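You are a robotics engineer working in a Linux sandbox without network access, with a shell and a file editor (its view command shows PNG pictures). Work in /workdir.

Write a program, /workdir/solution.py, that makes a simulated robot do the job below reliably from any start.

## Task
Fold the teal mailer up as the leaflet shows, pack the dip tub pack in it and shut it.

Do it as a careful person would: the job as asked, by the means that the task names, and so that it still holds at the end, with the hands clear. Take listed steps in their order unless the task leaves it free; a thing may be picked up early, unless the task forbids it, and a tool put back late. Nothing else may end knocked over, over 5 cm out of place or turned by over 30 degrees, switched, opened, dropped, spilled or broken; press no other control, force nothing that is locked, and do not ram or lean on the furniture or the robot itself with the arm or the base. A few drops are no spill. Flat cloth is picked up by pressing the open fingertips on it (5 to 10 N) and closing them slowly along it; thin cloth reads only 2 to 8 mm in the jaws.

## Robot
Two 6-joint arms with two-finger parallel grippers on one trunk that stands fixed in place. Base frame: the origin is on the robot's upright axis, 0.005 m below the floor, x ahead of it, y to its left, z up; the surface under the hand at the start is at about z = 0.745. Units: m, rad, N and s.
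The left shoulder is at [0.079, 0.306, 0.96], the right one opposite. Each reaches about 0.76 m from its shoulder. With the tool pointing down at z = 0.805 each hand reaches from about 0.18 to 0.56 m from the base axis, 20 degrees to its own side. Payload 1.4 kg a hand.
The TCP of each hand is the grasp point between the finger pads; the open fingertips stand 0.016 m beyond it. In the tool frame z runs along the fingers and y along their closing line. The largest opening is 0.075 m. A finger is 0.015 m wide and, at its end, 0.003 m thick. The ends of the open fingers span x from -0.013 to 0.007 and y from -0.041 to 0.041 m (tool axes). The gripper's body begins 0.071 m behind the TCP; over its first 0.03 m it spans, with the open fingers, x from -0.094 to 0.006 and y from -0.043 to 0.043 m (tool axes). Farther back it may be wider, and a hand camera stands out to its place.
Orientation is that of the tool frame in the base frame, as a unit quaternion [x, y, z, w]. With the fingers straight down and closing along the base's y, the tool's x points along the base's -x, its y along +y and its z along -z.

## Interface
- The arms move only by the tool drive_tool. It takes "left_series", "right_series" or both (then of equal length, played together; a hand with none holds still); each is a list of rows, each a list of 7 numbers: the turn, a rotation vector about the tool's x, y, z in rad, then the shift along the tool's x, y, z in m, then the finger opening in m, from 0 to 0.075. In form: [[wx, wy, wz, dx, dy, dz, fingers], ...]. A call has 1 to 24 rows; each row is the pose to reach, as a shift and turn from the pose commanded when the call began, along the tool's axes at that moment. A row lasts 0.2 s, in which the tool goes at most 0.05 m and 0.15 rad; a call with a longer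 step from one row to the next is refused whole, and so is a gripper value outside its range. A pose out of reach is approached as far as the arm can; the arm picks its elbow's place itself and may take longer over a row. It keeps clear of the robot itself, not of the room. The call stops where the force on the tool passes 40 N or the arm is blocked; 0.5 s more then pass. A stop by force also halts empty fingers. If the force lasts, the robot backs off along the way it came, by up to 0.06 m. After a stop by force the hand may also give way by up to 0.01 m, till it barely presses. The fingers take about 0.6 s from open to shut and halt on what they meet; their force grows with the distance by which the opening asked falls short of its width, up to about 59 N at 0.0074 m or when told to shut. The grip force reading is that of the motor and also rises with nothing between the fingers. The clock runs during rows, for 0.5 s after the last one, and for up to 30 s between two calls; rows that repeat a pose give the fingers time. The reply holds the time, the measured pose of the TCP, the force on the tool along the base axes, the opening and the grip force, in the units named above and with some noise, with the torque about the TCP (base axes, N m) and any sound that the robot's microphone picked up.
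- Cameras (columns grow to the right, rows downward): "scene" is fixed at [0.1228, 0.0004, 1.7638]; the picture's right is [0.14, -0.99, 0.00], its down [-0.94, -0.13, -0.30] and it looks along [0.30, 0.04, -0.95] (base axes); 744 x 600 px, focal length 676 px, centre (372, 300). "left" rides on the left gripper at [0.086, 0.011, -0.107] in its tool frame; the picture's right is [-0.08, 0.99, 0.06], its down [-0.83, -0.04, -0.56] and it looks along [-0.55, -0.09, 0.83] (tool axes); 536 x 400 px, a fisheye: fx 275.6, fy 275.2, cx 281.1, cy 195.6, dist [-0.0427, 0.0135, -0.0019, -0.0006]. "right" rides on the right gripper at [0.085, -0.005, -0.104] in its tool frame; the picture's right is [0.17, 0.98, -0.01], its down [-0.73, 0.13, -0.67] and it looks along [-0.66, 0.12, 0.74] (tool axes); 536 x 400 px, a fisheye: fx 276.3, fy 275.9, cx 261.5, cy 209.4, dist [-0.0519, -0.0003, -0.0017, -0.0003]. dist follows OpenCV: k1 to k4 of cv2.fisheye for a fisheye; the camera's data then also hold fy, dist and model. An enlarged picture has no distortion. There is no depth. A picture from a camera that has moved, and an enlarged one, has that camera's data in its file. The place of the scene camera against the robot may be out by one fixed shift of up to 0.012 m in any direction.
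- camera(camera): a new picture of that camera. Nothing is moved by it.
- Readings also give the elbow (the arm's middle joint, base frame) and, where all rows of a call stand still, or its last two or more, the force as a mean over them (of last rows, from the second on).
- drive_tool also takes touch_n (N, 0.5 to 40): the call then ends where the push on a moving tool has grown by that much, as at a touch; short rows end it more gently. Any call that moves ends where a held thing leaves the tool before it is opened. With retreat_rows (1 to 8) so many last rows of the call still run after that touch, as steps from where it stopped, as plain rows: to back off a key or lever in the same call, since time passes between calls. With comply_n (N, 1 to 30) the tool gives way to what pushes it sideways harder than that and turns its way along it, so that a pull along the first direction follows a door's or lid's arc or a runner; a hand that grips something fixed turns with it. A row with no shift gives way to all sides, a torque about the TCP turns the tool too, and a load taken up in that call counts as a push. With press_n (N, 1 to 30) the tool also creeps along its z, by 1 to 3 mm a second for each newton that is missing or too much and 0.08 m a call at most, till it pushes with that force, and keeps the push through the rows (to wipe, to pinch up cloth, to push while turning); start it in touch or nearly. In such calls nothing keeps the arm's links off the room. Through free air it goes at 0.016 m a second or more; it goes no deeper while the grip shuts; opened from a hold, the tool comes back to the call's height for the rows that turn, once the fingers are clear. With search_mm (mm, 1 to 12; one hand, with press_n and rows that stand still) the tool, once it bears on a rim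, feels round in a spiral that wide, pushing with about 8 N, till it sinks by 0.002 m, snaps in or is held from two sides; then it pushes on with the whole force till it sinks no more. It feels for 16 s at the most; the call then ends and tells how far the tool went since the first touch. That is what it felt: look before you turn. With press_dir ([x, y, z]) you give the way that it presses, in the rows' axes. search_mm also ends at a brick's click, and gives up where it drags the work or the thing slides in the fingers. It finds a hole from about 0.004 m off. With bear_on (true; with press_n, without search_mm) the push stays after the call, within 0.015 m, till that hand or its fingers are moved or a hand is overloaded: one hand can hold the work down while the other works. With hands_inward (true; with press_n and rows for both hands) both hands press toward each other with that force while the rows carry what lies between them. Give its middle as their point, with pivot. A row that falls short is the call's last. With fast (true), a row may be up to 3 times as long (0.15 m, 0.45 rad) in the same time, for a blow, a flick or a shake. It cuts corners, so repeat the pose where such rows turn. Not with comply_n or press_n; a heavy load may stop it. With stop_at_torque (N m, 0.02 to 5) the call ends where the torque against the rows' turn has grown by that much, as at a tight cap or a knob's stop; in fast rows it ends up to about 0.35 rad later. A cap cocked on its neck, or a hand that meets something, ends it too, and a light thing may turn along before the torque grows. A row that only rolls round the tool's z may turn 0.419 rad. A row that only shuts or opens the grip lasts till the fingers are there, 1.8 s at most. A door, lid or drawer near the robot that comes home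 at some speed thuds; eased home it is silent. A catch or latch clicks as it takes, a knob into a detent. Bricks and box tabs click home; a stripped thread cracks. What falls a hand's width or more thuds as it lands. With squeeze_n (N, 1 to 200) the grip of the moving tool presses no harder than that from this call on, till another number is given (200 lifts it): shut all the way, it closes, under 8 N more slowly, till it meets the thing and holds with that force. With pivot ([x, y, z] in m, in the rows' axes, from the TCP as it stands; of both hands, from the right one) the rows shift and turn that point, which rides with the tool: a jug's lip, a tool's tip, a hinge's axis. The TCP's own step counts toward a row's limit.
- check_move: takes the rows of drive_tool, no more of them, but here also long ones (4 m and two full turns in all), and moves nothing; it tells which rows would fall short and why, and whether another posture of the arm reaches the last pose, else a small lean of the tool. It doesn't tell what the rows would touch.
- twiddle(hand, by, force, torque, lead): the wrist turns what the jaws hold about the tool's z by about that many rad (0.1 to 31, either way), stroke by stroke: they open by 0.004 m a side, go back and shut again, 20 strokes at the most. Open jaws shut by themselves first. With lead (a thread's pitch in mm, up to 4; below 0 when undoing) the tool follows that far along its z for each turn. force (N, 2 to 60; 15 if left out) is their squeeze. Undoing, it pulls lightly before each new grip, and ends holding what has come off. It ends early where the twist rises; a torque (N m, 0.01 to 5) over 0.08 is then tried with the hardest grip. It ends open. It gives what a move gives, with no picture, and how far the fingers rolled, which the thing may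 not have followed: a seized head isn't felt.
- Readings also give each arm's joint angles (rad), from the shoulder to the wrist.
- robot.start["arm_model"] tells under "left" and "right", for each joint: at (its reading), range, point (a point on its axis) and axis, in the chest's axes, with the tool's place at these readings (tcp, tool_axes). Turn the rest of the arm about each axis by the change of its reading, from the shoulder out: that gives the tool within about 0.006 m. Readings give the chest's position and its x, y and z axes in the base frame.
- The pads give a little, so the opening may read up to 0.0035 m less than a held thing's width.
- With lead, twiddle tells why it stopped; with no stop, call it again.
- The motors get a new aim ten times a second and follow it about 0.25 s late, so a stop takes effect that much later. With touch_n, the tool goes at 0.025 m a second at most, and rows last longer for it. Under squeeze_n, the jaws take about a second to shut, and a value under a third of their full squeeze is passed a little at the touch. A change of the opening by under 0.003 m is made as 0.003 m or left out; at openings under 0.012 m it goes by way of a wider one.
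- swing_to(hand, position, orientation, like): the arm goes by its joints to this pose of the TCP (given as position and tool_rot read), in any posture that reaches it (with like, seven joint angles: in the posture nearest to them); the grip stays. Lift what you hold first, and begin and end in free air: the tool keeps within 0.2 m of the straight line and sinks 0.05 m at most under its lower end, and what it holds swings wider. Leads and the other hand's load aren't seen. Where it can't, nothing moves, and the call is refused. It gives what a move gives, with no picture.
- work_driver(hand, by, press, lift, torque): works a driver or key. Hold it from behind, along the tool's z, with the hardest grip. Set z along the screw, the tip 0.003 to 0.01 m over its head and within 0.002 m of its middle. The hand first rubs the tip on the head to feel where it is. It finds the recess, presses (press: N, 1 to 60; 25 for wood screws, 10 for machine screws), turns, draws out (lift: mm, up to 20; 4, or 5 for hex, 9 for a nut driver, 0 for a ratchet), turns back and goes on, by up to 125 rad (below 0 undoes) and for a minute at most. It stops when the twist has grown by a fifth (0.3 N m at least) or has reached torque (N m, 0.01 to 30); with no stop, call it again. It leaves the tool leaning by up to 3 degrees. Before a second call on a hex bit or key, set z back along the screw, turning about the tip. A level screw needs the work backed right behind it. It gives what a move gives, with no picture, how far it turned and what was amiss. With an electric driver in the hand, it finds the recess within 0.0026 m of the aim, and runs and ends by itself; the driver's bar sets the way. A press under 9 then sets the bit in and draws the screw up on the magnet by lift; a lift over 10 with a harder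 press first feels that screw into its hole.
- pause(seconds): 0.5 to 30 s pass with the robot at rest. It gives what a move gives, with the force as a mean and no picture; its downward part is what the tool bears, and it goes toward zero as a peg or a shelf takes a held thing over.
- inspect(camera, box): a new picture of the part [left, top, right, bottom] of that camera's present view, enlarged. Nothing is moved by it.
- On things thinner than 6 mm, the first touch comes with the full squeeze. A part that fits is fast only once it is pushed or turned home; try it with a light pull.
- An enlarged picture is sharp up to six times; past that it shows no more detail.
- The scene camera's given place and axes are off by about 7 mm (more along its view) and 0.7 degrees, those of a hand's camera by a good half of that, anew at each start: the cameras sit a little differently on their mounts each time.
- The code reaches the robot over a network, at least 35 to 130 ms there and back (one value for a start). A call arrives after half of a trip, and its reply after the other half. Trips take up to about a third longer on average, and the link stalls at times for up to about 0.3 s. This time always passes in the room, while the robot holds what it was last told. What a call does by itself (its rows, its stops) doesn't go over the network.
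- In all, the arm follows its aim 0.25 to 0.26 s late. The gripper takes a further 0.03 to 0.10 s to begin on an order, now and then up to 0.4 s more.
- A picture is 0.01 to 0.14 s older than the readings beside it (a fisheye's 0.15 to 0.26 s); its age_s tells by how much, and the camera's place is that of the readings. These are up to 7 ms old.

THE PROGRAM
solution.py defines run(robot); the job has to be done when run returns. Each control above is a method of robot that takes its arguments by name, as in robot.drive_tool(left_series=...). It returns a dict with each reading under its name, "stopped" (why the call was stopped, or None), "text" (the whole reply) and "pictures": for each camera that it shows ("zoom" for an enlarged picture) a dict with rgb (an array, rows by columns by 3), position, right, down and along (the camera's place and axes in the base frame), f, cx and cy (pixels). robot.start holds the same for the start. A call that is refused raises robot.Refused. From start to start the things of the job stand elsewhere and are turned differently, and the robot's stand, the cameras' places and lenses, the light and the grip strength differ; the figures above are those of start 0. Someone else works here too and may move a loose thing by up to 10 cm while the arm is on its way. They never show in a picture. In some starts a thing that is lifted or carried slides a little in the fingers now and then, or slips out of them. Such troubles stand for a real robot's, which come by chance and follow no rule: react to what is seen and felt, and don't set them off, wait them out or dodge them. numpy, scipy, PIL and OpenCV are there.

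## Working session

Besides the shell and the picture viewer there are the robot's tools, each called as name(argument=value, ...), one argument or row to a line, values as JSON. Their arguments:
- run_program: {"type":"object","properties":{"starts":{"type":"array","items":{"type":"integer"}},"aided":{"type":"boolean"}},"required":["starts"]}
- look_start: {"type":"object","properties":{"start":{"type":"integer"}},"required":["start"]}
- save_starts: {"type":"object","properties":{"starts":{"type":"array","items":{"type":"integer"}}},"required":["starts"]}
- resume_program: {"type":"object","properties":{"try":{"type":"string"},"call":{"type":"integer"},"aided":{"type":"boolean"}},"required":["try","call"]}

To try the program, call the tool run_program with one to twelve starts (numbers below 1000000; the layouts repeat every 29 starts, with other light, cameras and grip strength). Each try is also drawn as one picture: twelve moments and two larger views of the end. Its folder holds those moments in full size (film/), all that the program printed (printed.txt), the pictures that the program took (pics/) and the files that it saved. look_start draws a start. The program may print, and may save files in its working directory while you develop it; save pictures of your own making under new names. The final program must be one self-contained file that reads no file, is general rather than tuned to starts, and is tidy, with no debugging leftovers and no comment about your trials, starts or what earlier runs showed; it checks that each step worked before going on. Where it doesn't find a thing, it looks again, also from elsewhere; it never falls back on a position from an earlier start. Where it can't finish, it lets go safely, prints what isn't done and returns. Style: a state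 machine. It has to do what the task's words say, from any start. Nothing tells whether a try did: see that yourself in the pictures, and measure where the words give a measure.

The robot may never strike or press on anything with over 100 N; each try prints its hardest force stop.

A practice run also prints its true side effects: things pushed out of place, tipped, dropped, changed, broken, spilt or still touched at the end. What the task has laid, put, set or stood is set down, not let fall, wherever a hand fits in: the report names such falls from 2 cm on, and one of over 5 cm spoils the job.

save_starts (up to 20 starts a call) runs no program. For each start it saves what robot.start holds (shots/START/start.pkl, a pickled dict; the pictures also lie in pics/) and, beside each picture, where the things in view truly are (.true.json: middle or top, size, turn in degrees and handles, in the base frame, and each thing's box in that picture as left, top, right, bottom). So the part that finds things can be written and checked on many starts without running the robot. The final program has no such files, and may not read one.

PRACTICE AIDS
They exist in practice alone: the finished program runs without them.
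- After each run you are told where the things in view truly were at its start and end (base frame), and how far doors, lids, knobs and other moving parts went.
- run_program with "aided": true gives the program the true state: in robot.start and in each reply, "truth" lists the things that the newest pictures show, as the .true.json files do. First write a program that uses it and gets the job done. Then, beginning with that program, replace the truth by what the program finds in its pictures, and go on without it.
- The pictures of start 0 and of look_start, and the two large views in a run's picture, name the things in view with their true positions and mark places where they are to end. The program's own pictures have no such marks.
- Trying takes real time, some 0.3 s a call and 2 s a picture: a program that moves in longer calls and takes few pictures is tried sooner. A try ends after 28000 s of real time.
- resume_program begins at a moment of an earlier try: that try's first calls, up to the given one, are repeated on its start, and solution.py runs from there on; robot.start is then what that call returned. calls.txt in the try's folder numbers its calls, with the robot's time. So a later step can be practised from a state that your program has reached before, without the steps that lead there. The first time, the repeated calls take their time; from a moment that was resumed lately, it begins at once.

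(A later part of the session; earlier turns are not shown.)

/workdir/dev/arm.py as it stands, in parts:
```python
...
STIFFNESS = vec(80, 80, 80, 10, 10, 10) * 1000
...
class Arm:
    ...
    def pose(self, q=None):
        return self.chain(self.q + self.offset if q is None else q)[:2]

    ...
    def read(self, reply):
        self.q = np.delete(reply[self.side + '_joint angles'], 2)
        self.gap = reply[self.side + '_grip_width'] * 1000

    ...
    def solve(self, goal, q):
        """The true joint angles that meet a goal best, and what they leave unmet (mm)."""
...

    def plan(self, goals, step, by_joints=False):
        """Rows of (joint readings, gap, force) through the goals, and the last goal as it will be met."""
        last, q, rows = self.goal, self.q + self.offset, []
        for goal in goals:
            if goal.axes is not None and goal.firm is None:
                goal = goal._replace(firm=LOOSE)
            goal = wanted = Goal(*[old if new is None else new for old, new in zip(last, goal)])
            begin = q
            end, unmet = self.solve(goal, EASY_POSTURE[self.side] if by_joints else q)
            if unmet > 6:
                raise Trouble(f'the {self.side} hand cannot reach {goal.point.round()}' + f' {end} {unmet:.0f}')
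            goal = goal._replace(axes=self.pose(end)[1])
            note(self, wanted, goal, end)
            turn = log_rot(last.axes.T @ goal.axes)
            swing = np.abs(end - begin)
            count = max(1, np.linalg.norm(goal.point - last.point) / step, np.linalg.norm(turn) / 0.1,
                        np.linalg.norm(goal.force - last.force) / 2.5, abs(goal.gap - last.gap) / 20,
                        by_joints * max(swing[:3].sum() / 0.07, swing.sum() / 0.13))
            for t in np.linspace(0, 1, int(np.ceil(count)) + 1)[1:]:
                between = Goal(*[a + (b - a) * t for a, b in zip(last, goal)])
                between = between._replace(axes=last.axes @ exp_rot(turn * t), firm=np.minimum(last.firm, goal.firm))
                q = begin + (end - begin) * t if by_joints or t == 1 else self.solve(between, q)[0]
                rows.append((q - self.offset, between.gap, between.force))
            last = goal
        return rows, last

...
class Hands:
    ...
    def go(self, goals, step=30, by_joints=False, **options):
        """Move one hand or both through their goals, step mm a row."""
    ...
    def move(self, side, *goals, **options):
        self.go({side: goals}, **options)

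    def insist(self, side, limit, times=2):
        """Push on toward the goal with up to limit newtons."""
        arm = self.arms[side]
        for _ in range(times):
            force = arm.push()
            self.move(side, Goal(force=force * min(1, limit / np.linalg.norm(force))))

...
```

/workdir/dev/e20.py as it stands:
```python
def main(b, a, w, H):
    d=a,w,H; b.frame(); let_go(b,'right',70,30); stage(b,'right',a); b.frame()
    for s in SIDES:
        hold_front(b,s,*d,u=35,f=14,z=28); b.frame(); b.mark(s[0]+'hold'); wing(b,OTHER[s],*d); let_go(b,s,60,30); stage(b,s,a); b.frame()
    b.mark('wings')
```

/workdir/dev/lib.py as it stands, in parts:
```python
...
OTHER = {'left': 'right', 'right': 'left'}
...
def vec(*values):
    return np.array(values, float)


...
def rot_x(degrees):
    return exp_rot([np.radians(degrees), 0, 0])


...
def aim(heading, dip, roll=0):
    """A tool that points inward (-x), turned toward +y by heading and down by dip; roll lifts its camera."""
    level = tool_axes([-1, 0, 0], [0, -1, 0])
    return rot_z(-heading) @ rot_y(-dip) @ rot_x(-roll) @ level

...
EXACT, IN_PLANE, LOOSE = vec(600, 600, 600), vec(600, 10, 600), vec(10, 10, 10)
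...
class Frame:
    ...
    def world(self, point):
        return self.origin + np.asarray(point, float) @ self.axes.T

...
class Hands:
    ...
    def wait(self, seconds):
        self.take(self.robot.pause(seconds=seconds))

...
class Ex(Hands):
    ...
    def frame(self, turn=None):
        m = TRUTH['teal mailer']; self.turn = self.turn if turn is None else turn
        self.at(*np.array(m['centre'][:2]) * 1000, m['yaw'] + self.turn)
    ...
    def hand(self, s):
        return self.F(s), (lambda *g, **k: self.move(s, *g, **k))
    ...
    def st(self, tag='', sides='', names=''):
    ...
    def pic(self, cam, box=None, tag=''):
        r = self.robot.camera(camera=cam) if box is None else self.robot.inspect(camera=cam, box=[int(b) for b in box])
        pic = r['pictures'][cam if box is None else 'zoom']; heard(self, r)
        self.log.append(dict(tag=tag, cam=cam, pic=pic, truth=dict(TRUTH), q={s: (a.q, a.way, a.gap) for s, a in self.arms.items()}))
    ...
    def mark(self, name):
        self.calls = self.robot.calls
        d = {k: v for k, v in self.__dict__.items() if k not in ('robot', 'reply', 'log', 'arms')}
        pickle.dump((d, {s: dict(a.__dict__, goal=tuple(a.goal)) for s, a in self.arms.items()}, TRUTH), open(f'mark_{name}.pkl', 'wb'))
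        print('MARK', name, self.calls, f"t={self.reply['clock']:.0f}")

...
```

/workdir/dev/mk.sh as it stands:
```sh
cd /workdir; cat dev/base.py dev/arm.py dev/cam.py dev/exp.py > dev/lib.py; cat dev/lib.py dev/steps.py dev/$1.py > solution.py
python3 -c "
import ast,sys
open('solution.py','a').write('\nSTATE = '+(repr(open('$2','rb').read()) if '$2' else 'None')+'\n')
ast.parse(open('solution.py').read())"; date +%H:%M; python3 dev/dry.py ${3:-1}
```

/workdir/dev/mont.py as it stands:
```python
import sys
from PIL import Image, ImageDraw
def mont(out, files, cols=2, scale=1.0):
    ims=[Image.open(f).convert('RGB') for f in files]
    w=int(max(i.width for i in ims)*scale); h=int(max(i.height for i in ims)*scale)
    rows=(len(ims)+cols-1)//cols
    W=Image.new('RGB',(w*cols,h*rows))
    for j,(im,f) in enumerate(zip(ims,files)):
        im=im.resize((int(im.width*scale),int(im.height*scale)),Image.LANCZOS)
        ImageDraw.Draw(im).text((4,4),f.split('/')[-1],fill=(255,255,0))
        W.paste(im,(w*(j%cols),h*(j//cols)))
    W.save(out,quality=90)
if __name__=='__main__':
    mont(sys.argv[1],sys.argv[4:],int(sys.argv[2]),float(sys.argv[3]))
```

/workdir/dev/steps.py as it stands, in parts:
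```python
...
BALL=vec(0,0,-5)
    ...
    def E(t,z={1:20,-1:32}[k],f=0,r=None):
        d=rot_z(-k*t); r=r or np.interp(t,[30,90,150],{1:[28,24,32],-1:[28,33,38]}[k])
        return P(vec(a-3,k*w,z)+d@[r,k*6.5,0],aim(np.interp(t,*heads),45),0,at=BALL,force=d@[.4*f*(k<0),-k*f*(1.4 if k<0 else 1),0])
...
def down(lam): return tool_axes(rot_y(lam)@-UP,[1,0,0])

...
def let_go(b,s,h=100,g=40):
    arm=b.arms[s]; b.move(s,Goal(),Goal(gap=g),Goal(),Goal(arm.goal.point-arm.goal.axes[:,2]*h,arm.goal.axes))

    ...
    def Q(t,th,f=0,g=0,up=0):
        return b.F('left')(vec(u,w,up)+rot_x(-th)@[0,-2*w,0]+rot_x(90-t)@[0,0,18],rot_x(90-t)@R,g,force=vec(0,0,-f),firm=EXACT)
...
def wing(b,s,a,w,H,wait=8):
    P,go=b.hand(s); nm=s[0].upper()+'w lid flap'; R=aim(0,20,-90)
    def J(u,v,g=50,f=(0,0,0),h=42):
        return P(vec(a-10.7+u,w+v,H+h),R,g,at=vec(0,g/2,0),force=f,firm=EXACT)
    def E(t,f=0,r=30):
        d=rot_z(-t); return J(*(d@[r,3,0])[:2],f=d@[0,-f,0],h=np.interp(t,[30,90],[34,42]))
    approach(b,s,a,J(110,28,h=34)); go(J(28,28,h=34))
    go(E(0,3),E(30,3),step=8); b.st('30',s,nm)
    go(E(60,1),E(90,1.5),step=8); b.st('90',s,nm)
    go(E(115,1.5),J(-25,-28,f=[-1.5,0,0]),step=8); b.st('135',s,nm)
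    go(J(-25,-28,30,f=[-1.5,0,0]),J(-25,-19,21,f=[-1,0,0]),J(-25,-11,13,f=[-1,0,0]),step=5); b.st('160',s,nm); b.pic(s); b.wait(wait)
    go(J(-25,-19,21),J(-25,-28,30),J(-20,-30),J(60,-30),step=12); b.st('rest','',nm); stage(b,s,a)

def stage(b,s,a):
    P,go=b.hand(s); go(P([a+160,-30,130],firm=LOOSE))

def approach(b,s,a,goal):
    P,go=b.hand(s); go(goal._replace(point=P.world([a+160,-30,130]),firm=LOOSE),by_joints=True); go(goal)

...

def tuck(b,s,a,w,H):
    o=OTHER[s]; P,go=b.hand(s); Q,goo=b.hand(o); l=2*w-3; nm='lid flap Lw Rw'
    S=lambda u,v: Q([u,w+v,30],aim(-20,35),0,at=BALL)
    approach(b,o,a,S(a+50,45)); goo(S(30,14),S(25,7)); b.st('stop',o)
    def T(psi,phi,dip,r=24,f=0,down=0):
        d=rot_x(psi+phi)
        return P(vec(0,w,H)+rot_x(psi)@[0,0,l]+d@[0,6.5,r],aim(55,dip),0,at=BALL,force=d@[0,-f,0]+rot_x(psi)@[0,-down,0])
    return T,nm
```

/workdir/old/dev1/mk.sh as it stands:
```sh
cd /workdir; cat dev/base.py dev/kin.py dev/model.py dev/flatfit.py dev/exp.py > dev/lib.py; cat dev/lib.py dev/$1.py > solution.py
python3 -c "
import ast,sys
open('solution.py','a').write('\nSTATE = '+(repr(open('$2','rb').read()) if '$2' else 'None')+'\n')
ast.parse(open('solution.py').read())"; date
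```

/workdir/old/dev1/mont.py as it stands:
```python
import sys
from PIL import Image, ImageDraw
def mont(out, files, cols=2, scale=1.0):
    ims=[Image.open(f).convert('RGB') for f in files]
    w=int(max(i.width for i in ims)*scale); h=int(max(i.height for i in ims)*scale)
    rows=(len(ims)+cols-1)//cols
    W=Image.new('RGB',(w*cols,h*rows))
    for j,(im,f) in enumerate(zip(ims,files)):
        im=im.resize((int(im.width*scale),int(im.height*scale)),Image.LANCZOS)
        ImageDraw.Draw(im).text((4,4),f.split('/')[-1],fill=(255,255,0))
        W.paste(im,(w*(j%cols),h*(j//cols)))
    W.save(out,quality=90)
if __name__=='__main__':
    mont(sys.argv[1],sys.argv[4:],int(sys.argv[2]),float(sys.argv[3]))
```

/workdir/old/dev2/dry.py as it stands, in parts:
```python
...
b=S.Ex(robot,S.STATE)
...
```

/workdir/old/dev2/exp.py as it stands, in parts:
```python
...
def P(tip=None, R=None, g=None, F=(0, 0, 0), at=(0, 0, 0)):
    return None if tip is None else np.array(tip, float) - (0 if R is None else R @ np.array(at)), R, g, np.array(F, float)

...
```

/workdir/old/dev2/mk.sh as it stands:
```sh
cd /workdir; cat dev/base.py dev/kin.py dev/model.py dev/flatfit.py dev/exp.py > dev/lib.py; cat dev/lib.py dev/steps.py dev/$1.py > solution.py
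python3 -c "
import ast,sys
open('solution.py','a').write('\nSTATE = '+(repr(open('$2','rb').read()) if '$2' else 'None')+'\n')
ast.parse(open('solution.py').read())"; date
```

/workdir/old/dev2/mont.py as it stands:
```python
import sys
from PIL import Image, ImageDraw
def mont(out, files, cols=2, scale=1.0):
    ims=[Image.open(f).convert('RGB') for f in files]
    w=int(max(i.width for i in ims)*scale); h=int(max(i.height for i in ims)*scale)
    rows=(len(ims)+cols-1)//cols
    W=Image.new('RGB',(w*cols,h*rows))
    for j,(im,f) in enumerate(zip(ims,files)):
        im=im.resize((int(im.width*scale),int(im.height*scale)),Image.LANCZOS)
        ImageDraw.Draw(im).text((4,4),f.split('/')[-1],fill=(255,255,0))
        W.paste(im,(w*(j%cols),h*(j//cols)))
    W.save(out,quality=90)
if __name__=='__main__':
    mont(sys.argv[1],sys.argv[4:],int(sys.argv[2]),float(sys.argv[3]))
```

resume_program(
  try="071_start1",
  call=323,
  aided=true,
)

```text
start 1: the program ran to its end; ended at 587 s after 73 calls; force stops 0; side effects: none; picture: runs/075_start1/film.png
truly, at the start (base frame, m): teal mailer middle [0.304, 0.076, 0.737], turned -93.0 degrees; dip tub pack middle [0.604, -0.197, 0.756], turned 151.0 degrees; teal mailer inside top [0.308, 0.076, 0.738], turned -93.0 degrees; teal mailer left outer wall middle [0.311, 0.199, 0.737], turned to -0.0 degrees (shut 90.0, open 0.0); teal mailer left front ear middle [0.234, 0.195, 0.737], turned to -0.0 degrees (shut 90.0, open 0.0); teal mailer left wall top middle [0.313, 0.229, 0.737], turned to 0.0 degrees (shut 90.0, open 0.0); teal mailer left back ear middle [0.387, 0.187, 0.737], turned to 0.0 degrees (shut 90.0, open 0.0); teal mailer left inner wall middle [0.314, 0.259, 0.737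], turned to 0.0 degrees (shut 90.0, open 0.0); teal mailer front wall middle [0.227, 0.08, 0.737], turned to -0.0 degrees (shut 90.0, open 0.0); teal mailer back wall middle [0.382, 0.072, 0.737], turned to -0.0 degrees (shut 90.0, open 0.0); teal mailer left lid wing middle [0.465, 0.171, 0.737], turned to 0.0 degrees (shut 90.0, open 0.0); teal mailer lid middle [0.459, 0.068, 0.737], turned to -0.0 degrees (shut 90.0, open 0.0); teal mailer right outer wall middle [0.298, -0.047, 0.737], turned to -0.0 degrees (shut 90.0, open 0.0); teal mailer right front ear middle [0.221, -0.035, 0.737], turned to -0.0 degrees (shut 90.0, open 0.0); teal mailer right back ear middle [0.375, -0.043, 0.737], turned to 0.0 degrees (shut 90.0, open 0.0); teal mailer right wall top middle [0.296, -0.077, 0.737], turned to 0.0 degrees (shut 90.0, open 0.0)
truly, at the end (base frame, m): teal mailer middle [0.407, -0.006, 0.737], turned -91.0 degrees; dip tub pack middle [0.409, -0.004, 0.759], turned -93.0 degrees; teal mailer inside top [0.411, -0.006, 0.738], turned -91.0 degrees; teal mailer left lid wing middle [0.453, 0.097, 0.841], turned to 12.9 degrees (shut 90.0, open 0.0); teal mailer right lid wing middle [0.436, -0.09, 0.84], turned to 91.7 degrees (shut 90.0, open 0.0); teal mailer right wall top middle [0.406, -0.099, 0.792], turned to 79.8 degrees (shut 90.0, open 0.0); teal mailer left wall top middle [0.408, 0.087, 0.792], turned to 79.7 degrees (shut 90.0, open 0.0); teal mailer right outer wall middle [0.406, -0.102, 0.764], turned to 89.6 degrees (shut 90.0, open 0.0); teal mailer left outer wall middle [0.408, 0.09, 0.764], turned to 89.6 degrees (shut 90.0, open 0.0); teal mailer right inner wall middle [0.406, -0.095, 0.766], turned to 99.3 degrees (shut 90.0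, open 0.0); teal mailer left inner wall middle [0.408, 0.083, 0.766], turned to 99.4 degrees (shut 90.0, open 0.0); teal mailer tuck flap middle [0.435, -0.006, 0.903], turned to 55.5 degrees (shut 90.0, open 0.0); teal mailer lid middle [0.456, -0.006, 0.841], turned to 1.2 degrees (shut 90.0, open 0.0); teal mailer front wall middle [0.356, -0.005, 0.764], turned to 91.0 degrees (shut 90.0, open 0.0); teal mailer back wall middle [0.458, -0.006, 0.764], turned to 90.6 degrees (shut 90.0, open 0.0); mailer leaflet middle [0.758, 0.163, 0.868], turned -94.0 degrees
truly, parts that move: teal mailer left outer wall turns from 90 (shut) to 0 (open) degrees: -0 at the start, -0 to 89.6 on the way, 89.6 at the end; teal mailer left front ear turns from 90 (shut) to 0 (open) degrees: -0 at the start, -0 to 89.5 on the way, 89.5 at the end; teal mailer left wall top turns from 90 (shut) to 0 (open) degrees: 0 at the start, 0 to 79.7 on the way, 79.7 at the end; teal mailer left back ear turns from 90 (shut) to 0 (open) degrees: 0 at the start, 0 to 0 on the way, 0 at the end; teal mailer left inner wall turns from 90 (shut) to 0 (open) degrees: 0 at the start, 0 to 99.4 on the way, 99.4 at the end; teal mailer front wall turns from 90 (shut) to 0 (open) degrees: -0 at the start, -0 to 91.4 on the way, 91 at the end; teal mailer back wall turns from 90 (shut) to 0 (open) degrees: -0 at the start, -0 to 91.4 on the way, 90.6 at the end; teal mailer left lid wing turns from 90 (shut) to 0 (open) degrees: 0 at the start, -1.3 to 32.1 on the way, 12.9 at the end
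front held l[38 -51 25] e[3 -1 -3] F[0 0 -14] g2.3 m[1 0 0]-91 F=91 
MARK lhold 337 t=501
30 r[113 38 88] e[0 -1 0] F[-2 -2 0] g50.5 m[0 0 0]-91 B=91 lid=6 Rw=20 flap=56 
90 r[95 33 95] e[6 12 0] F[-3 -1 0] g50.5 m[0 0 0]-91 lid=6 Rw=53 flap=56 
135 r[60 18 92] e[0 -5 -4] F[-1 1 2] g50.8 m[-1 1 0]-90 B=89 lid=-1 Rw=126 flap=56 
160 r[61 39 93] e[1 -1 -3] F[0 -1 1] g12.8 m[-1 0 0]-91 lid=-0 Rw=158 flap=56 
rest m[-1 0 0]-91 lid=-0 Rw=92 flap=56 
front held r[37 -50 27] e[2 0 -1] F[0 0 -13] g2.5 m[0 1 0]-91 F=91 
MARK rhold 372 t=553
30 l[113 38 87] e[0 -1 -1] F[-1 -2 0] g50.0 m[0 -1 0]-91 B=91 Lw=19 lid=6 flap=56 
90 l[100 37 92] e[11 16 -4] F[-5 -2 -1] g50.0 m[0 -1 0]-91 Lw=32 lid=5 flap=56 
135 l[71 46 97] e[11 23 1] F[-4 -3 -1] g50.0 m[2 -1 0]-91 Lw=19 lid=9 flap=56 
160 l[64 49 96] e[4 9 1] F[-2 -1 0] g13.2 m[2 -1 0]-91 Lw=19 lid=7 flap=56 
rest m[0 -5 0]-88 Lw=13 lid=1 flap=56 
MARK wings 396 t=587
```

```bash
cd /workdir
python3 - <<'E'
s=open('/workdir/dev/arm.py').read()
s=s.replace('''    def insist(self''','''    def follow(self, side, goals, limit, **options):
        """Go through the goals one by one, adding up to limit newtons where the hand lags behind."""
        arm, extra = self.arms[side], np.zeros(3)
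        for goal in goals:
            for _ in range(3):
                self.move(side, goal._replace(force=goal.force + extra), **options)
                lag = arm.lag()
                self.st(' .', side)
                extra += 0.7 * arm.force_for(lag)
                extra *= limit / max(limit, np.linalg.norm(extra))
                if np.linalg.norm(lag) < 5:
                    break

    def insist(self''')
s=s.replace('''    def plan(self, goals''','''    def lag(self):
        tip, R = self.pose()
        return self.goal.point - tip - R @ self.goal.at

    def force_for(self, shift):
        levers = self.levers(self.q)
        return np.linalg.solve(levers.T / STIFFNESS @ levers + np.eye(3) / 2, shift)

    def plan(self, goals''')
open('/workdir/dev/arm.py','w').write(s)
s=open('/workdir/dev/steps.py').read()
s=s.replace('''    go(E(0,3),E(30,3),step=8); b.st('30',s,nm)
    go(E(60,1),E(90,1.5),step=8); b.st('90',s,nm)
''','''    go(E(0,2),step=8); b.follow(s,[E(t,3) for t in (20,40,60,80,100)],3,step=8); b.st('100',s,nm)
''')
open('/workdir/dev/steps.py','w').write(s)
open('/workdir/dev/e20.py','w').write('''def main(b, a, w, H):
    d=a,w,H; b.frame(); s='right'
    wing(b,OTHER[s],*d); let_go(b,s,60,30); stage(b,s,a); b.frame()
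    b.mark('wings'); tuck(b,'right',*d)
''')
s=open('/workdir/dev/steps.py').read()
s=s[:s.index('def tuck(')]+'''def tuck(b,s,a,w,H):
    o=OTHER[s]; P,go=b.hand(s); Q,goo=b.hand(o); l=2*w-3; nm='lid flap Lw Rw'
    S=lambda u,v,f=0: Q([u,w+v,30],aim(-20,35),0,at=BALL,force=[0,-f,0])
    approach(b,o,a,S(a+60,50)); goo(S(10,16),S(0,7)); b.st('stop',o); b.mark('stop')
    def T(psi,phi,dip,f=0,r=28,n=6.5):
        d=rot_x(psi+phi)
        return P(vec(0,w,H)+rot_x(psi)@[0,0,l]+d@[0,n,r],aim(55,dip),0,at=BALL,force=rot_x(psi)@[0,-.3*f,-f])
    approach(b,s,a,T(0,56,35,n=40))
    for psi,phi,dip,f in ((0,60,35,1),(5,85,35,2),(20,100,35,2.5),(35,108,35,2.5),(50,112,35,2.5),(62,112,35,2.5),(70,110,35,2.5)):
        b.go({s:[T(psi,phi,dip,f)],o:[S(0,7,f*np.sin(np.radians(psi))*.7)]},step=8); b.st(f'{psi}/{phi}','lr',nm)
    b.pic(s); b.pic('scene'); b.mark('tucked')
'''
open('/workdir/dev/steps.py','w').write(s)
E
sh dev/mk.sh e20 runs/075_start1/mark_rhold.pkl
```

```text
11:39
  dev l [-6 6 -4] [-0.3 0.5 1.8 1.1 0.5 -1.9] approach: P,go=b.hand(s); go(goal._replace(point=P.world([a+160,-30,13
  dev l [-7 6 -5] [-0.3 0.5 1.9 1.1 0.5 -1.9] stage: P,go=b.hand(s); go(P([a+160,-30,130],firm=LOOSE))
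dry ok
```

```bash
cd /workdir && sed -i 's/aim(55,dip),0,at=BALL,force=rot_x/aim(65,dip),0,at=BALL,force=rot_x/; s/((0,60,35,1),(5,85,35,2),(20,100,35,2.5),(35,108,35,2.5)/((0,60,62,1),(5,85,55,2),(20,100,45,2.5),(35,108,40,2.5)/; s/T(0,56,35,n=40)/T(0,56,62,n=40)/' dev/steps.py && sh dev/mk.sh e20 runs/075_start1/mark_rhold.pkl
```

```text
11:41
  dev l [-6 6 -4] [-0.3 0.5 1.8 1.1 0.5 -1.9] approach: P,go=b.hand(s); go(goal._replace(point=P.world([a+160,-30,13
  dev l [-7 6 -5] [-0.3 0.5 1.9 1.1 0.5 -1.9] stage: P,go=b.hand(s); go(P([a+160,-30,130],firm=LOOSE))
dry ok
```

resume_program(
  try="075_start1",
  call=372,
  aided=true,
)

```text
start 1: the program ran to its end; ended at 625 s after 63 calls; force stops 0; side effects: tub mailer back is still touched; tub mailer flap is still touched; picture: runs/076_start1/film.png
truly, at the start (base frame, m): teal mailer middle [0.304, 0.076, 0.737], turned -93.0 degrees; dip tub pack middle [0.604, -0.197, 0.756], turned 151.0 degrees; teal mailer inside top [0.308, 0.076, 0.738], turned -93.0 degrees; teal mailer left outer wall middle [0.311, 0.199, 0.737], turned to -0.0 degrees (shut 90.0, open 0.0); teal mailer left front ear middle [0.234, 0.195, 0.737], turned to -0.0 degrees (shut 90.0, open 0.0); teal mailer left wall top middle [0.313, 0.229, 0.737], turned to 0.0 degrees (shut 90.0, open 0.0); teal mailer left back ear middle [0.387, 0.187, 0.737], turned to 0.0 degrees (shut 90.0, open 0.0); teal mailer left inner wall middle [0.314, 0.259, 0.737], turned to 0.0 degrees (shut 90.0, open 0.0); teal mailer front wall middle [0.227, 0.08, 0.737], turned to -0.0 degrees (shut 90.0, open 0.0); teal mailer back wall middle [0.382, 0.072, 0.737], turned to -0.0 degrees (shut 90.0, open 0.0); teal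 mailer left lid wing middle [0.465, 0.171, 0.737], turned to 0.0 degrees (shut 90.0, open 0.0); teal mailer lid middle [0.459, 0.068, 0.737], turned to -0.0 degrees (shut 90.0, open 0.0); teal mailer right outer wall middle [0.298, -0.047, 0.737], turned to -0.0 degrees (shut 90.0, open 0.0); teal mailer right front ear middle [0.221, -0.035, 0.737], turned to -0.0 degrees (shut 90.0, open 0.0); teal mailer right back ear middle [0.375, -0.043, 0.737], turned to 0.0 degrees (shut 90.0, open 0.0); teal mailer right wall top middle [0.296, -0.077, 0.737], turned to 0.0 degrees (shut 90.0, open 0.0)
truly, at the end (base frame, m): teal mailer middle [0.401, 0.002, 0.737], turned -91.0 degrees; dip tub pack middle [0.405, 0.005, 0.759], turned -93.0 degrees; teal mailer inside top [0.405, 0.002, 0.738], turned -91.0 degrees; teal mailer back wall middle [0.452, 0.001, 0.764], turned to 91.4 degrees (shut 90.0, open 0.0); teal mailer tuck flap middle [0.389, 0.002, 0.876], turned to 80.1 degrees (shut 90.0, open 0.0); teal mailer lid middle [0.431, 0.002, 0.836], turned to 22.1 degrees (shut 90.0, open 0.0); teal mailer left lid wing middle [0.415, 0.084, 0.829], turned to 96.4 degrees (shut 90.0, open 0.0); teal mailer left inner wall middle [0.403, 0.091, 0.766], turned to 99.4 degrees (shut 90.0, open 0.0); teal mailer right inner wall middle [0.4, -0.087, 0.766], turned to 99.3 degrees (shut 90.0, open 0.0); teal mailer left wall top middle [0.403, 0.095, 0.792], turned to 79.7 degrees (shut 90.0, open 0.0); teal mailer left outer wall middle [0.403, 0.098, 0.764], turned to 89.6 degrees (shut 90.0, open 0.0); teal mailer right lid wing middle [0.412, -0.082, 0.829], turned to 91.6 degrees (shut 90.0, open 0.0); teal mailer front wall middle [0.351, 0.003, 0.764], turned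 to 90.6 degrees (shut 90.0, open 0.0); teal mailer right wall top middle [0.399, -0.091, 0.792], turned to 79.8 degrees (shut 90.0, open 0.0); teal mailer right outer wall middle [0.399, -0.094, 0.764], turned to 89.6 degrees (shut 90.0, open 0.0); teal mailer left front ear middle [0.375, 0.096, 0.763], turned to 89.5 degrees (shut 90.0, open 0.0)
truly, parts that move: teal mailer left outer wall turns from 90 (shut) to 0 (open) degrees: -0 at the start, -0 to 89.6 on the way, 89.6 at the end; teal mailer left front ear turns from 90 (shut) to 0 (open) degrees: -0 at the start, -0 to 89.5 on the way, 89.5 at the end; teal mailer left wall top turns from 90 (shut) to 0 (open) degrees: 0 at the start, 0 to 79.7 on the way, 79.7 at the end; teal mailer left back ear turns from 90 (shut) to 0 (open) degrees: 0 at the start, 0 to 0 on the way, 0 at the end; teal mailer left inner wall turns from 90 (shut) to 0 (open) degrees: 0 at the start, 0 to 99.4 on the way, 99.4 at the end; teal mailer front wall turns from 90 (shut) to 0 (open) degrees: -0 at the start, -0 to 91.4 on the way, 90.6 at the end; teal mailer back wall turns from 90 (shut) to 0 (open) degrees: -0 at the start, -0 to 91.4 on the way, 91.4 at the end; teal mailer left lid wing turns from 90 (shut) to 0 (open) degrees: 0 at the start, -1.3 to 163.6 on the way, 96.4 at the end
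 . l[114 41 86] e[-1 -3 -2] F[0 -3 1] g50.0 m[0 0 0]-91 B=91 Lw=14 lid=4 
 . l[112 36 88] e[1 2 -1] F[-2 -3 0] g50.0 m[0 -1 0]-90 Lw=19 
 . l[105 27 88] e[2 0 -4] F[-3 -2 0] g50.2 m[0 -1 0]-90 Lw=46 
 . l[96 30 98] e[2 8 3] F[-4 -1 0] g50.2 m[0 -1 0]-90 Lw=58 
 . l[94 27 98] e[1 5 3] F[-4 -2 0] g50.0 m[0 -1 0]-90 Lw=62 lid=6 
 . l[91 13 94] e[-3 -9 -1] F[-3 0 1] g50.3 m[0 -1 0]-90 Lw=84 lid=2 
 . l[81 19 96] e[-2 -2 1] F[-2 0 0] g50.4 m[0 -1 0]-90 Lw=103 lid=0 
100 l[81 19 96] e[-2 -2 1] F[-2 0 0] g50.4 m[0 -1 0]-90 Lw=103 lid=0 flap=56 
135 l[59 18 95] e[-1 -6 -1] F[-1 1 0] g50.4 m[0 -1 0]-90 Lw=130 lid=-2 flap=56 
160 l[60 38 93] e[0 -2 -3] F[0 0 1] g11.0 m[0 -1 0]-90 Lw=164 lid=0 flap=56 
rest m[0 -1 0]-90 B=89 Lw=97 lid=-1 flap=56 
MARK wings 408 t=593
stop l[-1 57 27] e[-1 -1 -3] F[1 0 1] m[0 -10 0]-90 
MARK stop 414 t=603
0/60 l[1 58 28] e[1 0 -2] F[1 0 1] r[2 28 169] e[2 -2 -4] F[0 0 -1] m[0 -10 0]-90 Lw=96 lid=1 Rw=92 flap=57 
5/85 l[1 58 28] e[1 0 -2] F[1 -1 1] r[1 16 162] e[1 1 3] F[-1 0 -3] m[0 -10 0]-90 Lw=96 lid=7 Rw=92 flap=68 
20/100 l[2 56 27] e[2 -3 -3] F[-1 0 0] r[1 2 156] e[1 13 17] F[-3 2 -7] m[0 -10 0]-90 B=91 Lw=96 lid=12 Rw=92 flap=75 
35/108 l[2 53 25] e[2 -5 -5] F[0 0 0] r[-3 -1 154] e[-3 27 37] F[-3 1 -7] m[0 -10 0]-90 Lw=96 lid=14 Rw=92 flap=76 
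50/112 l[0 56 28] e[0 -2 -2] F[0 -1 0] r[-6 -3 152] e[-6 36 59] F[-3 -1 -8] m[0 -10 0]-90 Lw=96 lid=15 Rw=92 flap=76 
62/112 l[2 52 29] e[2 -6 -1] F[-1 -1 0] r[-12 -4 151] e[-12 42 77] F[-4 1 -10] m[-1 -10 0]-90 Lw=96 lid=16 Rw=92 flap=78 
70/110 l[0 56 28] e[0 -3 -2] F[0 -1 0] r[-20 -11 145] e[-20 38 85] F[-5 5 -12] m[-7 -6 0]-91 Lw=96 lid=22 Rw=92 flap=80 
MARK tucked 435 t=625
```

```bash
cd /workdir && ls runs/076_start1/film runs/076_start1/pics && python3 dev/mont.py view/a.jpg 2 1 runs/076_start1/film/0[89]* runs/076_start1/pics/*right.png $(ls runs/076_start1/pics/*scene.png | tail -1)
```

```text
runs/076_start1/film:
00_482s.png
01_512s.png
02_512s.png
03_539s.png
04_539s.png
05_568s.png
06_568s.png
07_598s.png
08_598s.png
09_625s.png
10_625s.png
11_625s.png

runs/076_start1/pics:
458_left.json
458_left.png
494_right.json
494_right.png
495_scene.json
495_scene.png
```

View /workdir/view/a.jpg

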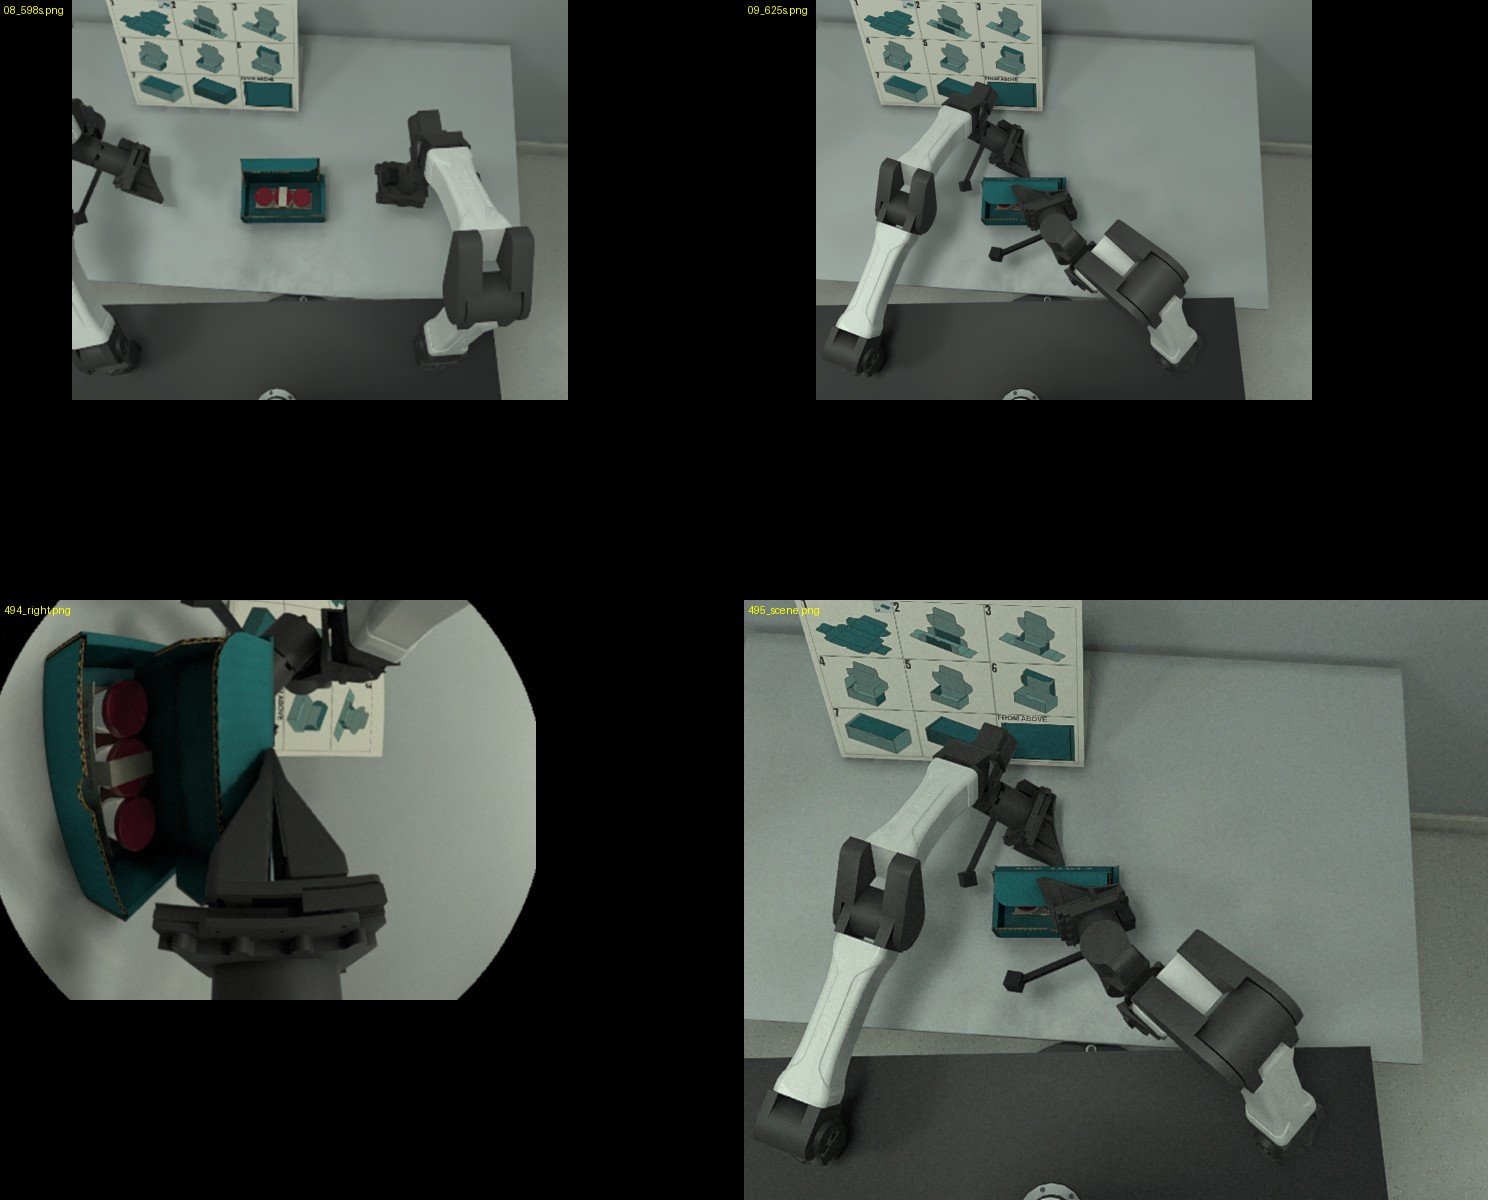

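```bash
cd /workdir
python3 - <<'E'
s=open('/workdir/dev/steps.py').read()
s=s[:s.index('def tuck(')]+'''def back_stop(b,s,a,w,H):
    P,go=b.hand(s); S=lambda u,v: P([u,w+v,30],aim(-28,35),0,at=BALL)
    approach(b,s,a,S(a+60,50)); go(S(10,16),S(0,7)); b.st('stop',s); b.mark('stop')

def tuck(b,s,a,w,H):
    o=OTHER[s]; P,go=b.hand(s); l=2*w-3; nm='lid flap'
    def T(psi,phi,dip,f=0,r=36,n=6.5):
        d=rot_x(psi+phi)
        return P(vec(0,w,H)+rot_x(psi)@[0,0,l]+d@[0,n,r],aim(65,dip),0,at=BALL,force=rot_x(psi)@[0,-.3*f,-f])
    approach(b,s,a,T(0,56,62,n=40))
    for psi,phi,dip,f,r in ((0,60,62,1,36),(5,85,55,2,36),(20,100,45,3,35),(35,108,40,3,34),(50,112,35,3,32),(62,112,35,3,30),(70,110,35,3,29)):
        b.go({s:[T(psi,phi,dip,f,r)],o:[P(force=[0,-f*np.sin(np.radians(psi))*.7,0])]},step=8); b.st(f'{psi}/{phi}','lr',nm)
    b.pic(s); b.pic('scene'); b.mark('tucked')
'''
open('/workdir/dev/steps.py','w').write(s)
open('/workdir/dev/e20.py','w').write('''def main(b, a, w, H):
    d=a,w,H; b.frame(); tuck(b,'right',*d)
''')
E
sh dev/mk.sh e20 runs/076_start1/mark_stop.pkl
```

```text
11:51
dry ok
```

resume_program(
  try="076_start1",
  call=414,
  aided=true,
)

```text
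start 1: the program ran to its end; ended at 625 s after 21 calls; force stops 0; side effects: tub mailer front is still touched; picture: runs/077_start1/film.png
truly, at the start (base frame, m): teal mailer middle [0.304, 0.076, 0.737], turned -93.0 degrees; dip tub pack middle [0.604, -0.197, 0.756], turned 151.0 degrees; teal mailer inside top [0.308, 0.076, 0.738], turned -93.0 degrees; teal mailer left outer wall middle [0.311, 0.199, 0.737], turned to -0.0 degrees (shut 90.0, open 0.0); teal mailer left front ear middle [0.234, 0.195, 0.737], turned to -0.0 degrees (shut 90.0, open 0.0); teal mailer left wall top middle [0.313, 0.229, 0.737], turned to 0.0 degrees (shut 90.0, open 0.0); teal mailer left back ear middle [0.387, 0.187, 0.737], turned to 0.0 degrees (shut 90.0, open 0.0); teal mailer left inner wall middle [0.314, 0.259, 0.737], turned to 0.0 degrees (shut 90.0, open 0.0); teal mailer front wall middle [0.227, 0.08, 0.737], turned to -0.0 degrees (shut 90.0, open 0.0); teal mailer back wall middle [0.382, 0.072, 0.737], turned to -0.0 degrees (shut 90.0, open 0.0); teal mailer left lid wing middle [0.465, 0.171, 0.737], turned to 0.0 degrees (shut 90.0, open 0.0); teal mailer lid middle [0.459, 0.068, 0.737], turned to -0.0 degrees (shut 90.0, open 0.0); teal mailer right outer wall middle [0.298, -0.047, 0.737], turned to -0.0 degrees (shut 90.0, open 0.0); teal mailer right front ear middle [0.221, -0.035, 0.737], turned to -0.0 degrees (shut 90.0, open 0.0); teal mailer right back ear middle [0.375, -0.043, 0.737], turned to 0.0 degrees (shut 90.0, open 0.0); teal mailer right wall top middle [0.296, -0.077, 0.737], turned to 0.0 degrees (shut 90.0, open 0.0)
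truly, at the end (base frame, m): teal mailer middle [0.397, -0.004, 0.737], turned -90.0 degrees; dip tub pack middle [0.4, -0.002, 0.759], turned -92.0 degrees; teal mailer inside top [0.401, -0.004, 0.738], turned -90.0 degrees; teal mailer back wall middle [0.448, -0.003, 0.764], turned to 90.9 degrees (shut 90.0, open 0.0); teal mailer front wall middle [0.347, -0.004, 0.764], turned to 90.6 degrees (shut 90.0, open 0.0); teal mailer lid middle [0.431, -0.003, 0.838], turned to 18.5 degrees (shut 90.0, open 0.0); teal mailer right wall top middle [0.398, -0.097, 0.792], turned to 79.8 degrees (shut 90.0, open 0.0); teal mailer right inner wall middle [0.398, -0.093, 0.766], turned to 99.3 degrees (shut 90.0, open 0.0); teal mailer tuck flap middle [0.391, -0.004, 0.888], turned to 60.7 degrees (shut 90.0, open 0.0); teal mailer left inner wall middle [0.397, 0.085, 0.766], turned to 99.4 degrees (shut 90.0, open 0.0); teal mailer right outer wall middle [0.398, -0.1, 0.764], turned to 89.6 degrees (shut 90.0, open 0.0); teal mailer right lid wing middle [0.413, -0.088, 0.832], turned to 91.6 degrees (shut 90.0, open 0.0); teal mailer left wall top middle [0.397, 0.089, 0.792], turned to 79.7 degrees (shut 90.0, open 0.0); teal mailer left outer wall middle [0.397, 0.092, 0.764], turned to 89.6 degrees (shut 90.0, open 0.0); teal mailer left lid wing middle [0.412, 0.079, 0.832], turned to 96.4 degrees (shut 90.0, open 0.0); teal mailer left front ear middle [0.368, 0.089, 0.763], turned to 89.5 degrees (shut 90.0, open 0.0)
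truly, parts that move: teal mailer left outer wall turns from 90 (shut) to 0 (open) degrees: -0 at the start, -0 to 89.6 on the way, 89.6 at the end; teal mailer left front ear turns from 90 (shut) to 0 (open) degrees: -0 at the start, -0 to 89.5 on the way, 89.5 at the end; teal mailer left wall top turns from 90 (shut) to 0 (open) degrees: 0 at the start, 0 to 79.7 on the way, 79.7 at the end; teal mailer left back ear turns from 90 (shut) to 0 (open) degrees: 0 at the start, 0 to 89.5 on the way, 89.5 at the end; teal mailer left inner wall turns from 90 (shut) to 0 (open) degrees: 0 at the start, 0 to 99.4 on the way, 99.4 at the end; teal mailer front wall turns from 90 (shut) to 0 (open) degrees: -0 at the start, -0 to 91.4 on the way, 90.6 at the end; teal mailer back wall turns from 90 (shut) to 0 (open) degrees: -0 at the start, -0 to 91.4 on the way, 90.9 at the end; teal mailer left lid wing turns from 90 (shut) to 0 (open) degrees: 0 at the start, -1.3 to 163.6 on the way, 96.4 at the end
0/60 l[1 68 28] e[1 0 -2] F[1 0 1] r[2 21 173] e[2 -2 -4] F[0 0 -1] m[0 0 0]-90 lid=4 flap=59 
5/85 l[1 68 28] e[1 0 -2] F[1 -1 1] r[2 5 159] e[2 -2 -1] F[-1 1 -3] m[0 0 0]-90 B=91 lid=9 flap=79 
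20/100 l[1 66 28] e[1 -3 -2] F[-1 0 0] r[3 -14 139] e[3 3 4] F[-3 2 -6] m[0 0 0]-90 lid=21 flap=99 
35/108 l[2 65 26] e[2 -3 -4] F[0 -1 0] r[2 -34 109] e[2 -3 -3] F[-1 3 -4] m[-1 3 0]-90 lid=36 flap=108 
50/112 l[1 66 27] e[1 -2 -3] F[0 -2 1] r[10 -46 75] e[10 -5 -14] F[-1 2 -1] m[-1 4 0]-90 lid=18 flap=61 
62/112 l[1 62 28] e[1 -7 -2] F[0 -1 0] r[11 -46 61] e[11 0 -11] F[0 1 0] m[-1 0 0]-90 lid=18 flap=61 
70/110 l[0 63 30] e[0 -5 0] F[0 -1 0] r[7 -43 56] e[7 6 -2] F[1 -1 1] m[-1 0 0]-90 lid=18 flap=61 
MARK tucked 435 t=625
```

```bash
cd /workdir
python3 - <<'E'
s=open('/workdir/dev/steps.py').read()
s=s[:s.index('def tuck(')]+'''def tuck(b,s,a,w,H):
    o=OTHER[s]; P,go=b.hand(s); l=2*w-3; nm='lid flap'; R=down(20); k=np.sign(R[1,1])
    def T(psi,D,g,f=0):
        return P(vec(0,w,H)+rot_x(psi)@[0,-30,l-D],rot_x(max(0,psi-25))@R,g,at=vec(0,-k*g/2,0),force=rot_x(psi)@[0,-.3*f,-f],firm=IN_PLANE)
    def U(psi,tool,g,f=0):
        return P(vec(0,w,H)+rot_x(psi)@[0,2,l-24],rot_x(tool)@R,g,at=vec(0,k*g/2,0),force=[0,0,-f],firm=IN_PLANE)
    go(T(0,-55,42)._replace(point=P.world([a+120,0,H+l+55])),by_joints=True); go(T(0,-55,42))
    for psi,D,g,f in ((3,-20,42,1),(8,0,42,2.5),(15,12,37,3.5),(25,13,35,3),(40,13,35,2.5),(55,13,35,2.5),(62,13,35,2.5),(70,12,35,2.5)):
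        b.go({s:[T(psi,D,g,f)],o:[P(force=[0,-f*np.sin(np.radians(psi))*.7,0])]},step=8); b.st(f'{psi}/{D}','lr',nm)
    b.pic(s); b.mark('tucked')
    b.go({s:[U(71,30,35,1),U(73,10,35,1),U(75,0,35,1)],o:[P()]},step=8); b.st('out',s,nm)
    go(U(80,0,35,1.5),U(90,0,0,2),U(90,0,0,6),step=5); b.st('home',s,nm); b.pic(s); b.wait(10)
    go(U(90,0,0),U(65,0,0),step=8); b.st('free',s,nm); b.wait(10); b.st('later','',nm); b.pic(s)
    go(P([a+160,-30,130],firm=LOOSE)); Q,goo=b.hand(o); goo(Q([10,w+25,30]),Q([a+60,w+50,30])); stage(b,o,a); b.pic('scene'); b.st('end','',nm)
'''
open('/workdir/dev/steps.py','w').write(s)
E
sh dev/mk.sh e20 runs/076_start1/mark_stop.pkl
```

```text
11:59
dry ok
```

resume_program(
  try="076_start1",
  call=414,
  aided=true,
)

```text
start 1: the program ran to its end; ended at 656 s after 38 calls; force stops 0; side effects: tub mailer lid is still touched; tub mailer flap is still touched; picture: runs/078_start1/film.png
truly, at the start (base frame, m): teal mailer middle [0.304, 0.076, 0.737], turned -93.0 degrees; dip tub pack middle [0.604, -0.197, 0.756], turned 151.0 degrees; teal mailer inside top [0.308, 0.076, 0.738], turned -93.0 degrees; teal mailer left outer wall middle [0.311, 0.199, 0.737], turned to -0.0 degrees (shut 90.0, open 0.0); teal mailer left front ear middle [0.234, 0.195, 0.737], turned to -0.0 degrees (shut 90.0, open 0.0); teal mailer left wall top middle [0.313, 0.229, 0.737], turned to 0.0 degrees (shut 90.0, open 0.0); teal mailer left back ear middle [0.387, 0.187, 0.737], turned to 0.0 degrees (shut 90.0, open 0.0); teal mailer left inner wall middle [0.314, 0.259, 0.737], turned to 0.0 degrees (shut 90.0, open 0.0); teal mailer front wall middle [0.227, 0.08, 0.737], turned to -0.0 degrees (shut 90.0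, open 0.0); teal mailer back wall middle [0.382, 0.072, 0.737], turned to -0.0 degrees (shut 90.0, open 0.0); teal mailer left lid wing middle [0.465, 0.171, 0.737], turned to 0.0 degrees (shut 90.0, open 0.0); teal mailer lid middle [0.459, 0.068, 0.737], turned to -0.0 degrees (shut 90.0, open 0.0); teal mailer right outer wall middle [0.298, -0.047, 0.737], turned to -0.0 degrees (shut 90.0, open 0.0); teal mailer right front ear middle [0.221, -0.035, 0.737], turned to -0.0 degrees (shut 90.0, open 0.0); teal mailer right back ear middle [0.375, -0.043, 0.737], turned to 0.0 degrees (shut 90.0, open 0.0); teal mailer right wall top middle [0.296, -0.077, 0.737], turned to 0.0 degrees (shut 90.0, open 0.0)
truly, at the end (base frame, m): teal mailer middle [0.312, -0.253, 0.77], turned -99.0 degrees; dip tub pack middle [0.343, -0.258, 0.783], turned -99.0 degrees; teal mailer inside top [0.316, -0.254, 0.77], turned -99.0 degrees; teal mailer lid middle [0.378, -0.266, 0.856], turned to 14.4 degrees (shut 90.0, open 0.0); teal mailer tuck flap middle [0.366, -0.266, 0.924], turned to 39.3 degrees (shut 90.0, open 0.0); teal mailer right lid wing middle [0.346, -0.346, 0.854], turned to 91.6 degrees (shut 90.0, open 0.0); teal mailer left lid wing middle [0.371, -0.182, 0.859], turned to 96.4 degrees (shut 90.0, open 0.0); teal mailer back wall middle [0.368, -0.262, 0.781], turned to 90.2 degrees (shut 90.0, open 0.0); teal mailer right wall top middle [0.314, -0.349, 0.819], turned to 79.8 degrees (shut 90.0, open 0.0); teal mailer left wall top middle [0.342, -0.166, 0.825], turned to 79.7 degrees (shut 90.0, open 0.0); teal mailer front wall middle [0.272, -0.248, 0.81], turned to 90.6 degrees (shut 90.0, open 0.0); teal mailer right inner wall middle [0.307,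 -0.344, 0.794], turned to 99.3 degrees (shut 90.0, open 0.0); teal mailer right back ear middle [0.333, -0.351, 0.783], turned to 89.5 degrees (shut 90.0, open 0.0); teal mailer right outer wall middle [0.306, -0.35, 0.793], turned to 89.6 degrees (shut 90.0, open 0.0); teal mailer left outer wall middle [0.335, -0.16, 0.798], turned to 89.6 degrees (shut 90.0, open 0.0); mailer leaflet middle [0.758, 0.163, 0.868], turned -94.0 degrees
truly, parts that move: teal mailer left outer wall turns from 90 (shut) to 0 (open) degrees: -0 at the start, -0 to 89.6 on the way, 89.6 at the end; teal mailer left front ear turns from 90 (shut) to 0 (open) degrees: -0 at the start, -0 to -0 on the way, -0 at the end; teal mailer left wall top turns from 90 (shut) to 0 (open) degrees: 0 at the start, 0 to 79.7 on the way, 79.7 at the end; teal mailer left back ear turns from 90 (shut) to 0 (open) degrees: 0 at the start, 0 to 0 on the way, 0 at the end; teal mailer left inner wall turns from 90 (shut) to 0 (open) degrees: 0 at the start, 0 to 99.4 on the way, 99.4 at the end; teal mailer front wall turns from 90 (shut) to 0 (open) degrees: -0 at the start, -0 to 91 on the way, 90.6 at the end; teal mailer back wall turns from 90 (shut) to 0 (open) degrees: -0 at the start, -0 to 91.4 on the way, 90.2 at the end; teal mailer left lid wing turns from 90 (shut) to 0 (open) degrees: 0 at the start, 0 to 96.5 on the way, 96.4 at the end
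3/-20 l[1 68 27] e[1 0 -3] F[0 0 1] r[3 12 165] e[3 -3 -6] F[0 0 1] g40.8 m[0 0 0]-90 lid=-1 flap=56 
8/0 l[1 66 27] e[1 -2 -3] F[0 0 1] r[3 8 155] e[3 1 7] F[-1 0 -4] g40.8 m[0 0 0]-90 lid=1 flap=56 
15/12 l[1 67 28] e[1 -1 -2] F[0 -1 1] r[2 16 151] e[2 16 20] F[-2 -1 -10] g36.9 m[0 0 1]-90/1 lid=-0 flap=51 
25/13 l[2 65 26] e[2 -3 -4] F[0 -1 1] r[1 16 149] e[1 29 30] F[-3 -1 -11] g34.0 m[0 0 0]-90 lid=-0 flap=51 
40/13 l[2 63 26] e[2 -5 -4] F[0 -1 1] r[0 8 139] e[0 36 39] F[-4 1 -12] g34.2 m[0 0 0]-90 lid=4 flap=51 
55/13 l[1 66 27] e[1 -2 -3] F[0 -2 1] r[-1 6 129] e[-1 43 51] F[-4 1 -11] g34.5 m[0 0 0]-90 lid=8 flap=51 
62/13 l[1 64 27] e[1 -5 -3] F[0 -1 1] r[-4 -20 85] e[-4 20 17] F[-1 1 -6] g34.3 m[-1 -1 0]-90 B=91 lid=38 flap=50 
70/12 l[3 60 25] e[3 -8 -5] F[0 -1 1] r[-3 -26 73] e[-3 15 17] F[-1 0 -4] g34.3 m[-1 -1 0]-90 lid=48 flap=45 
MARK tucked 435 t=620
out r[-9 25 111] e[-9 46 35] F[-2 -3 -9] g35.4 m[-4 -6 0]-91 lid=17 flap=38 
home r[-11 35 99] e[-11 60 43] F[-4 -2 -17] g33.8 m[-4 1 23]-92/27 lid=44 flap=42 
free r[-8 15 111] e[-8 31 24] F[-1 -3 -4] g33.5 m[-3 -10 0]-92 lid=9 flap=43 
later m[-3 -10 0]-92 lid=9 flap=43 
end m[248 -85 33]-99/17 lid=14 flap=39
```

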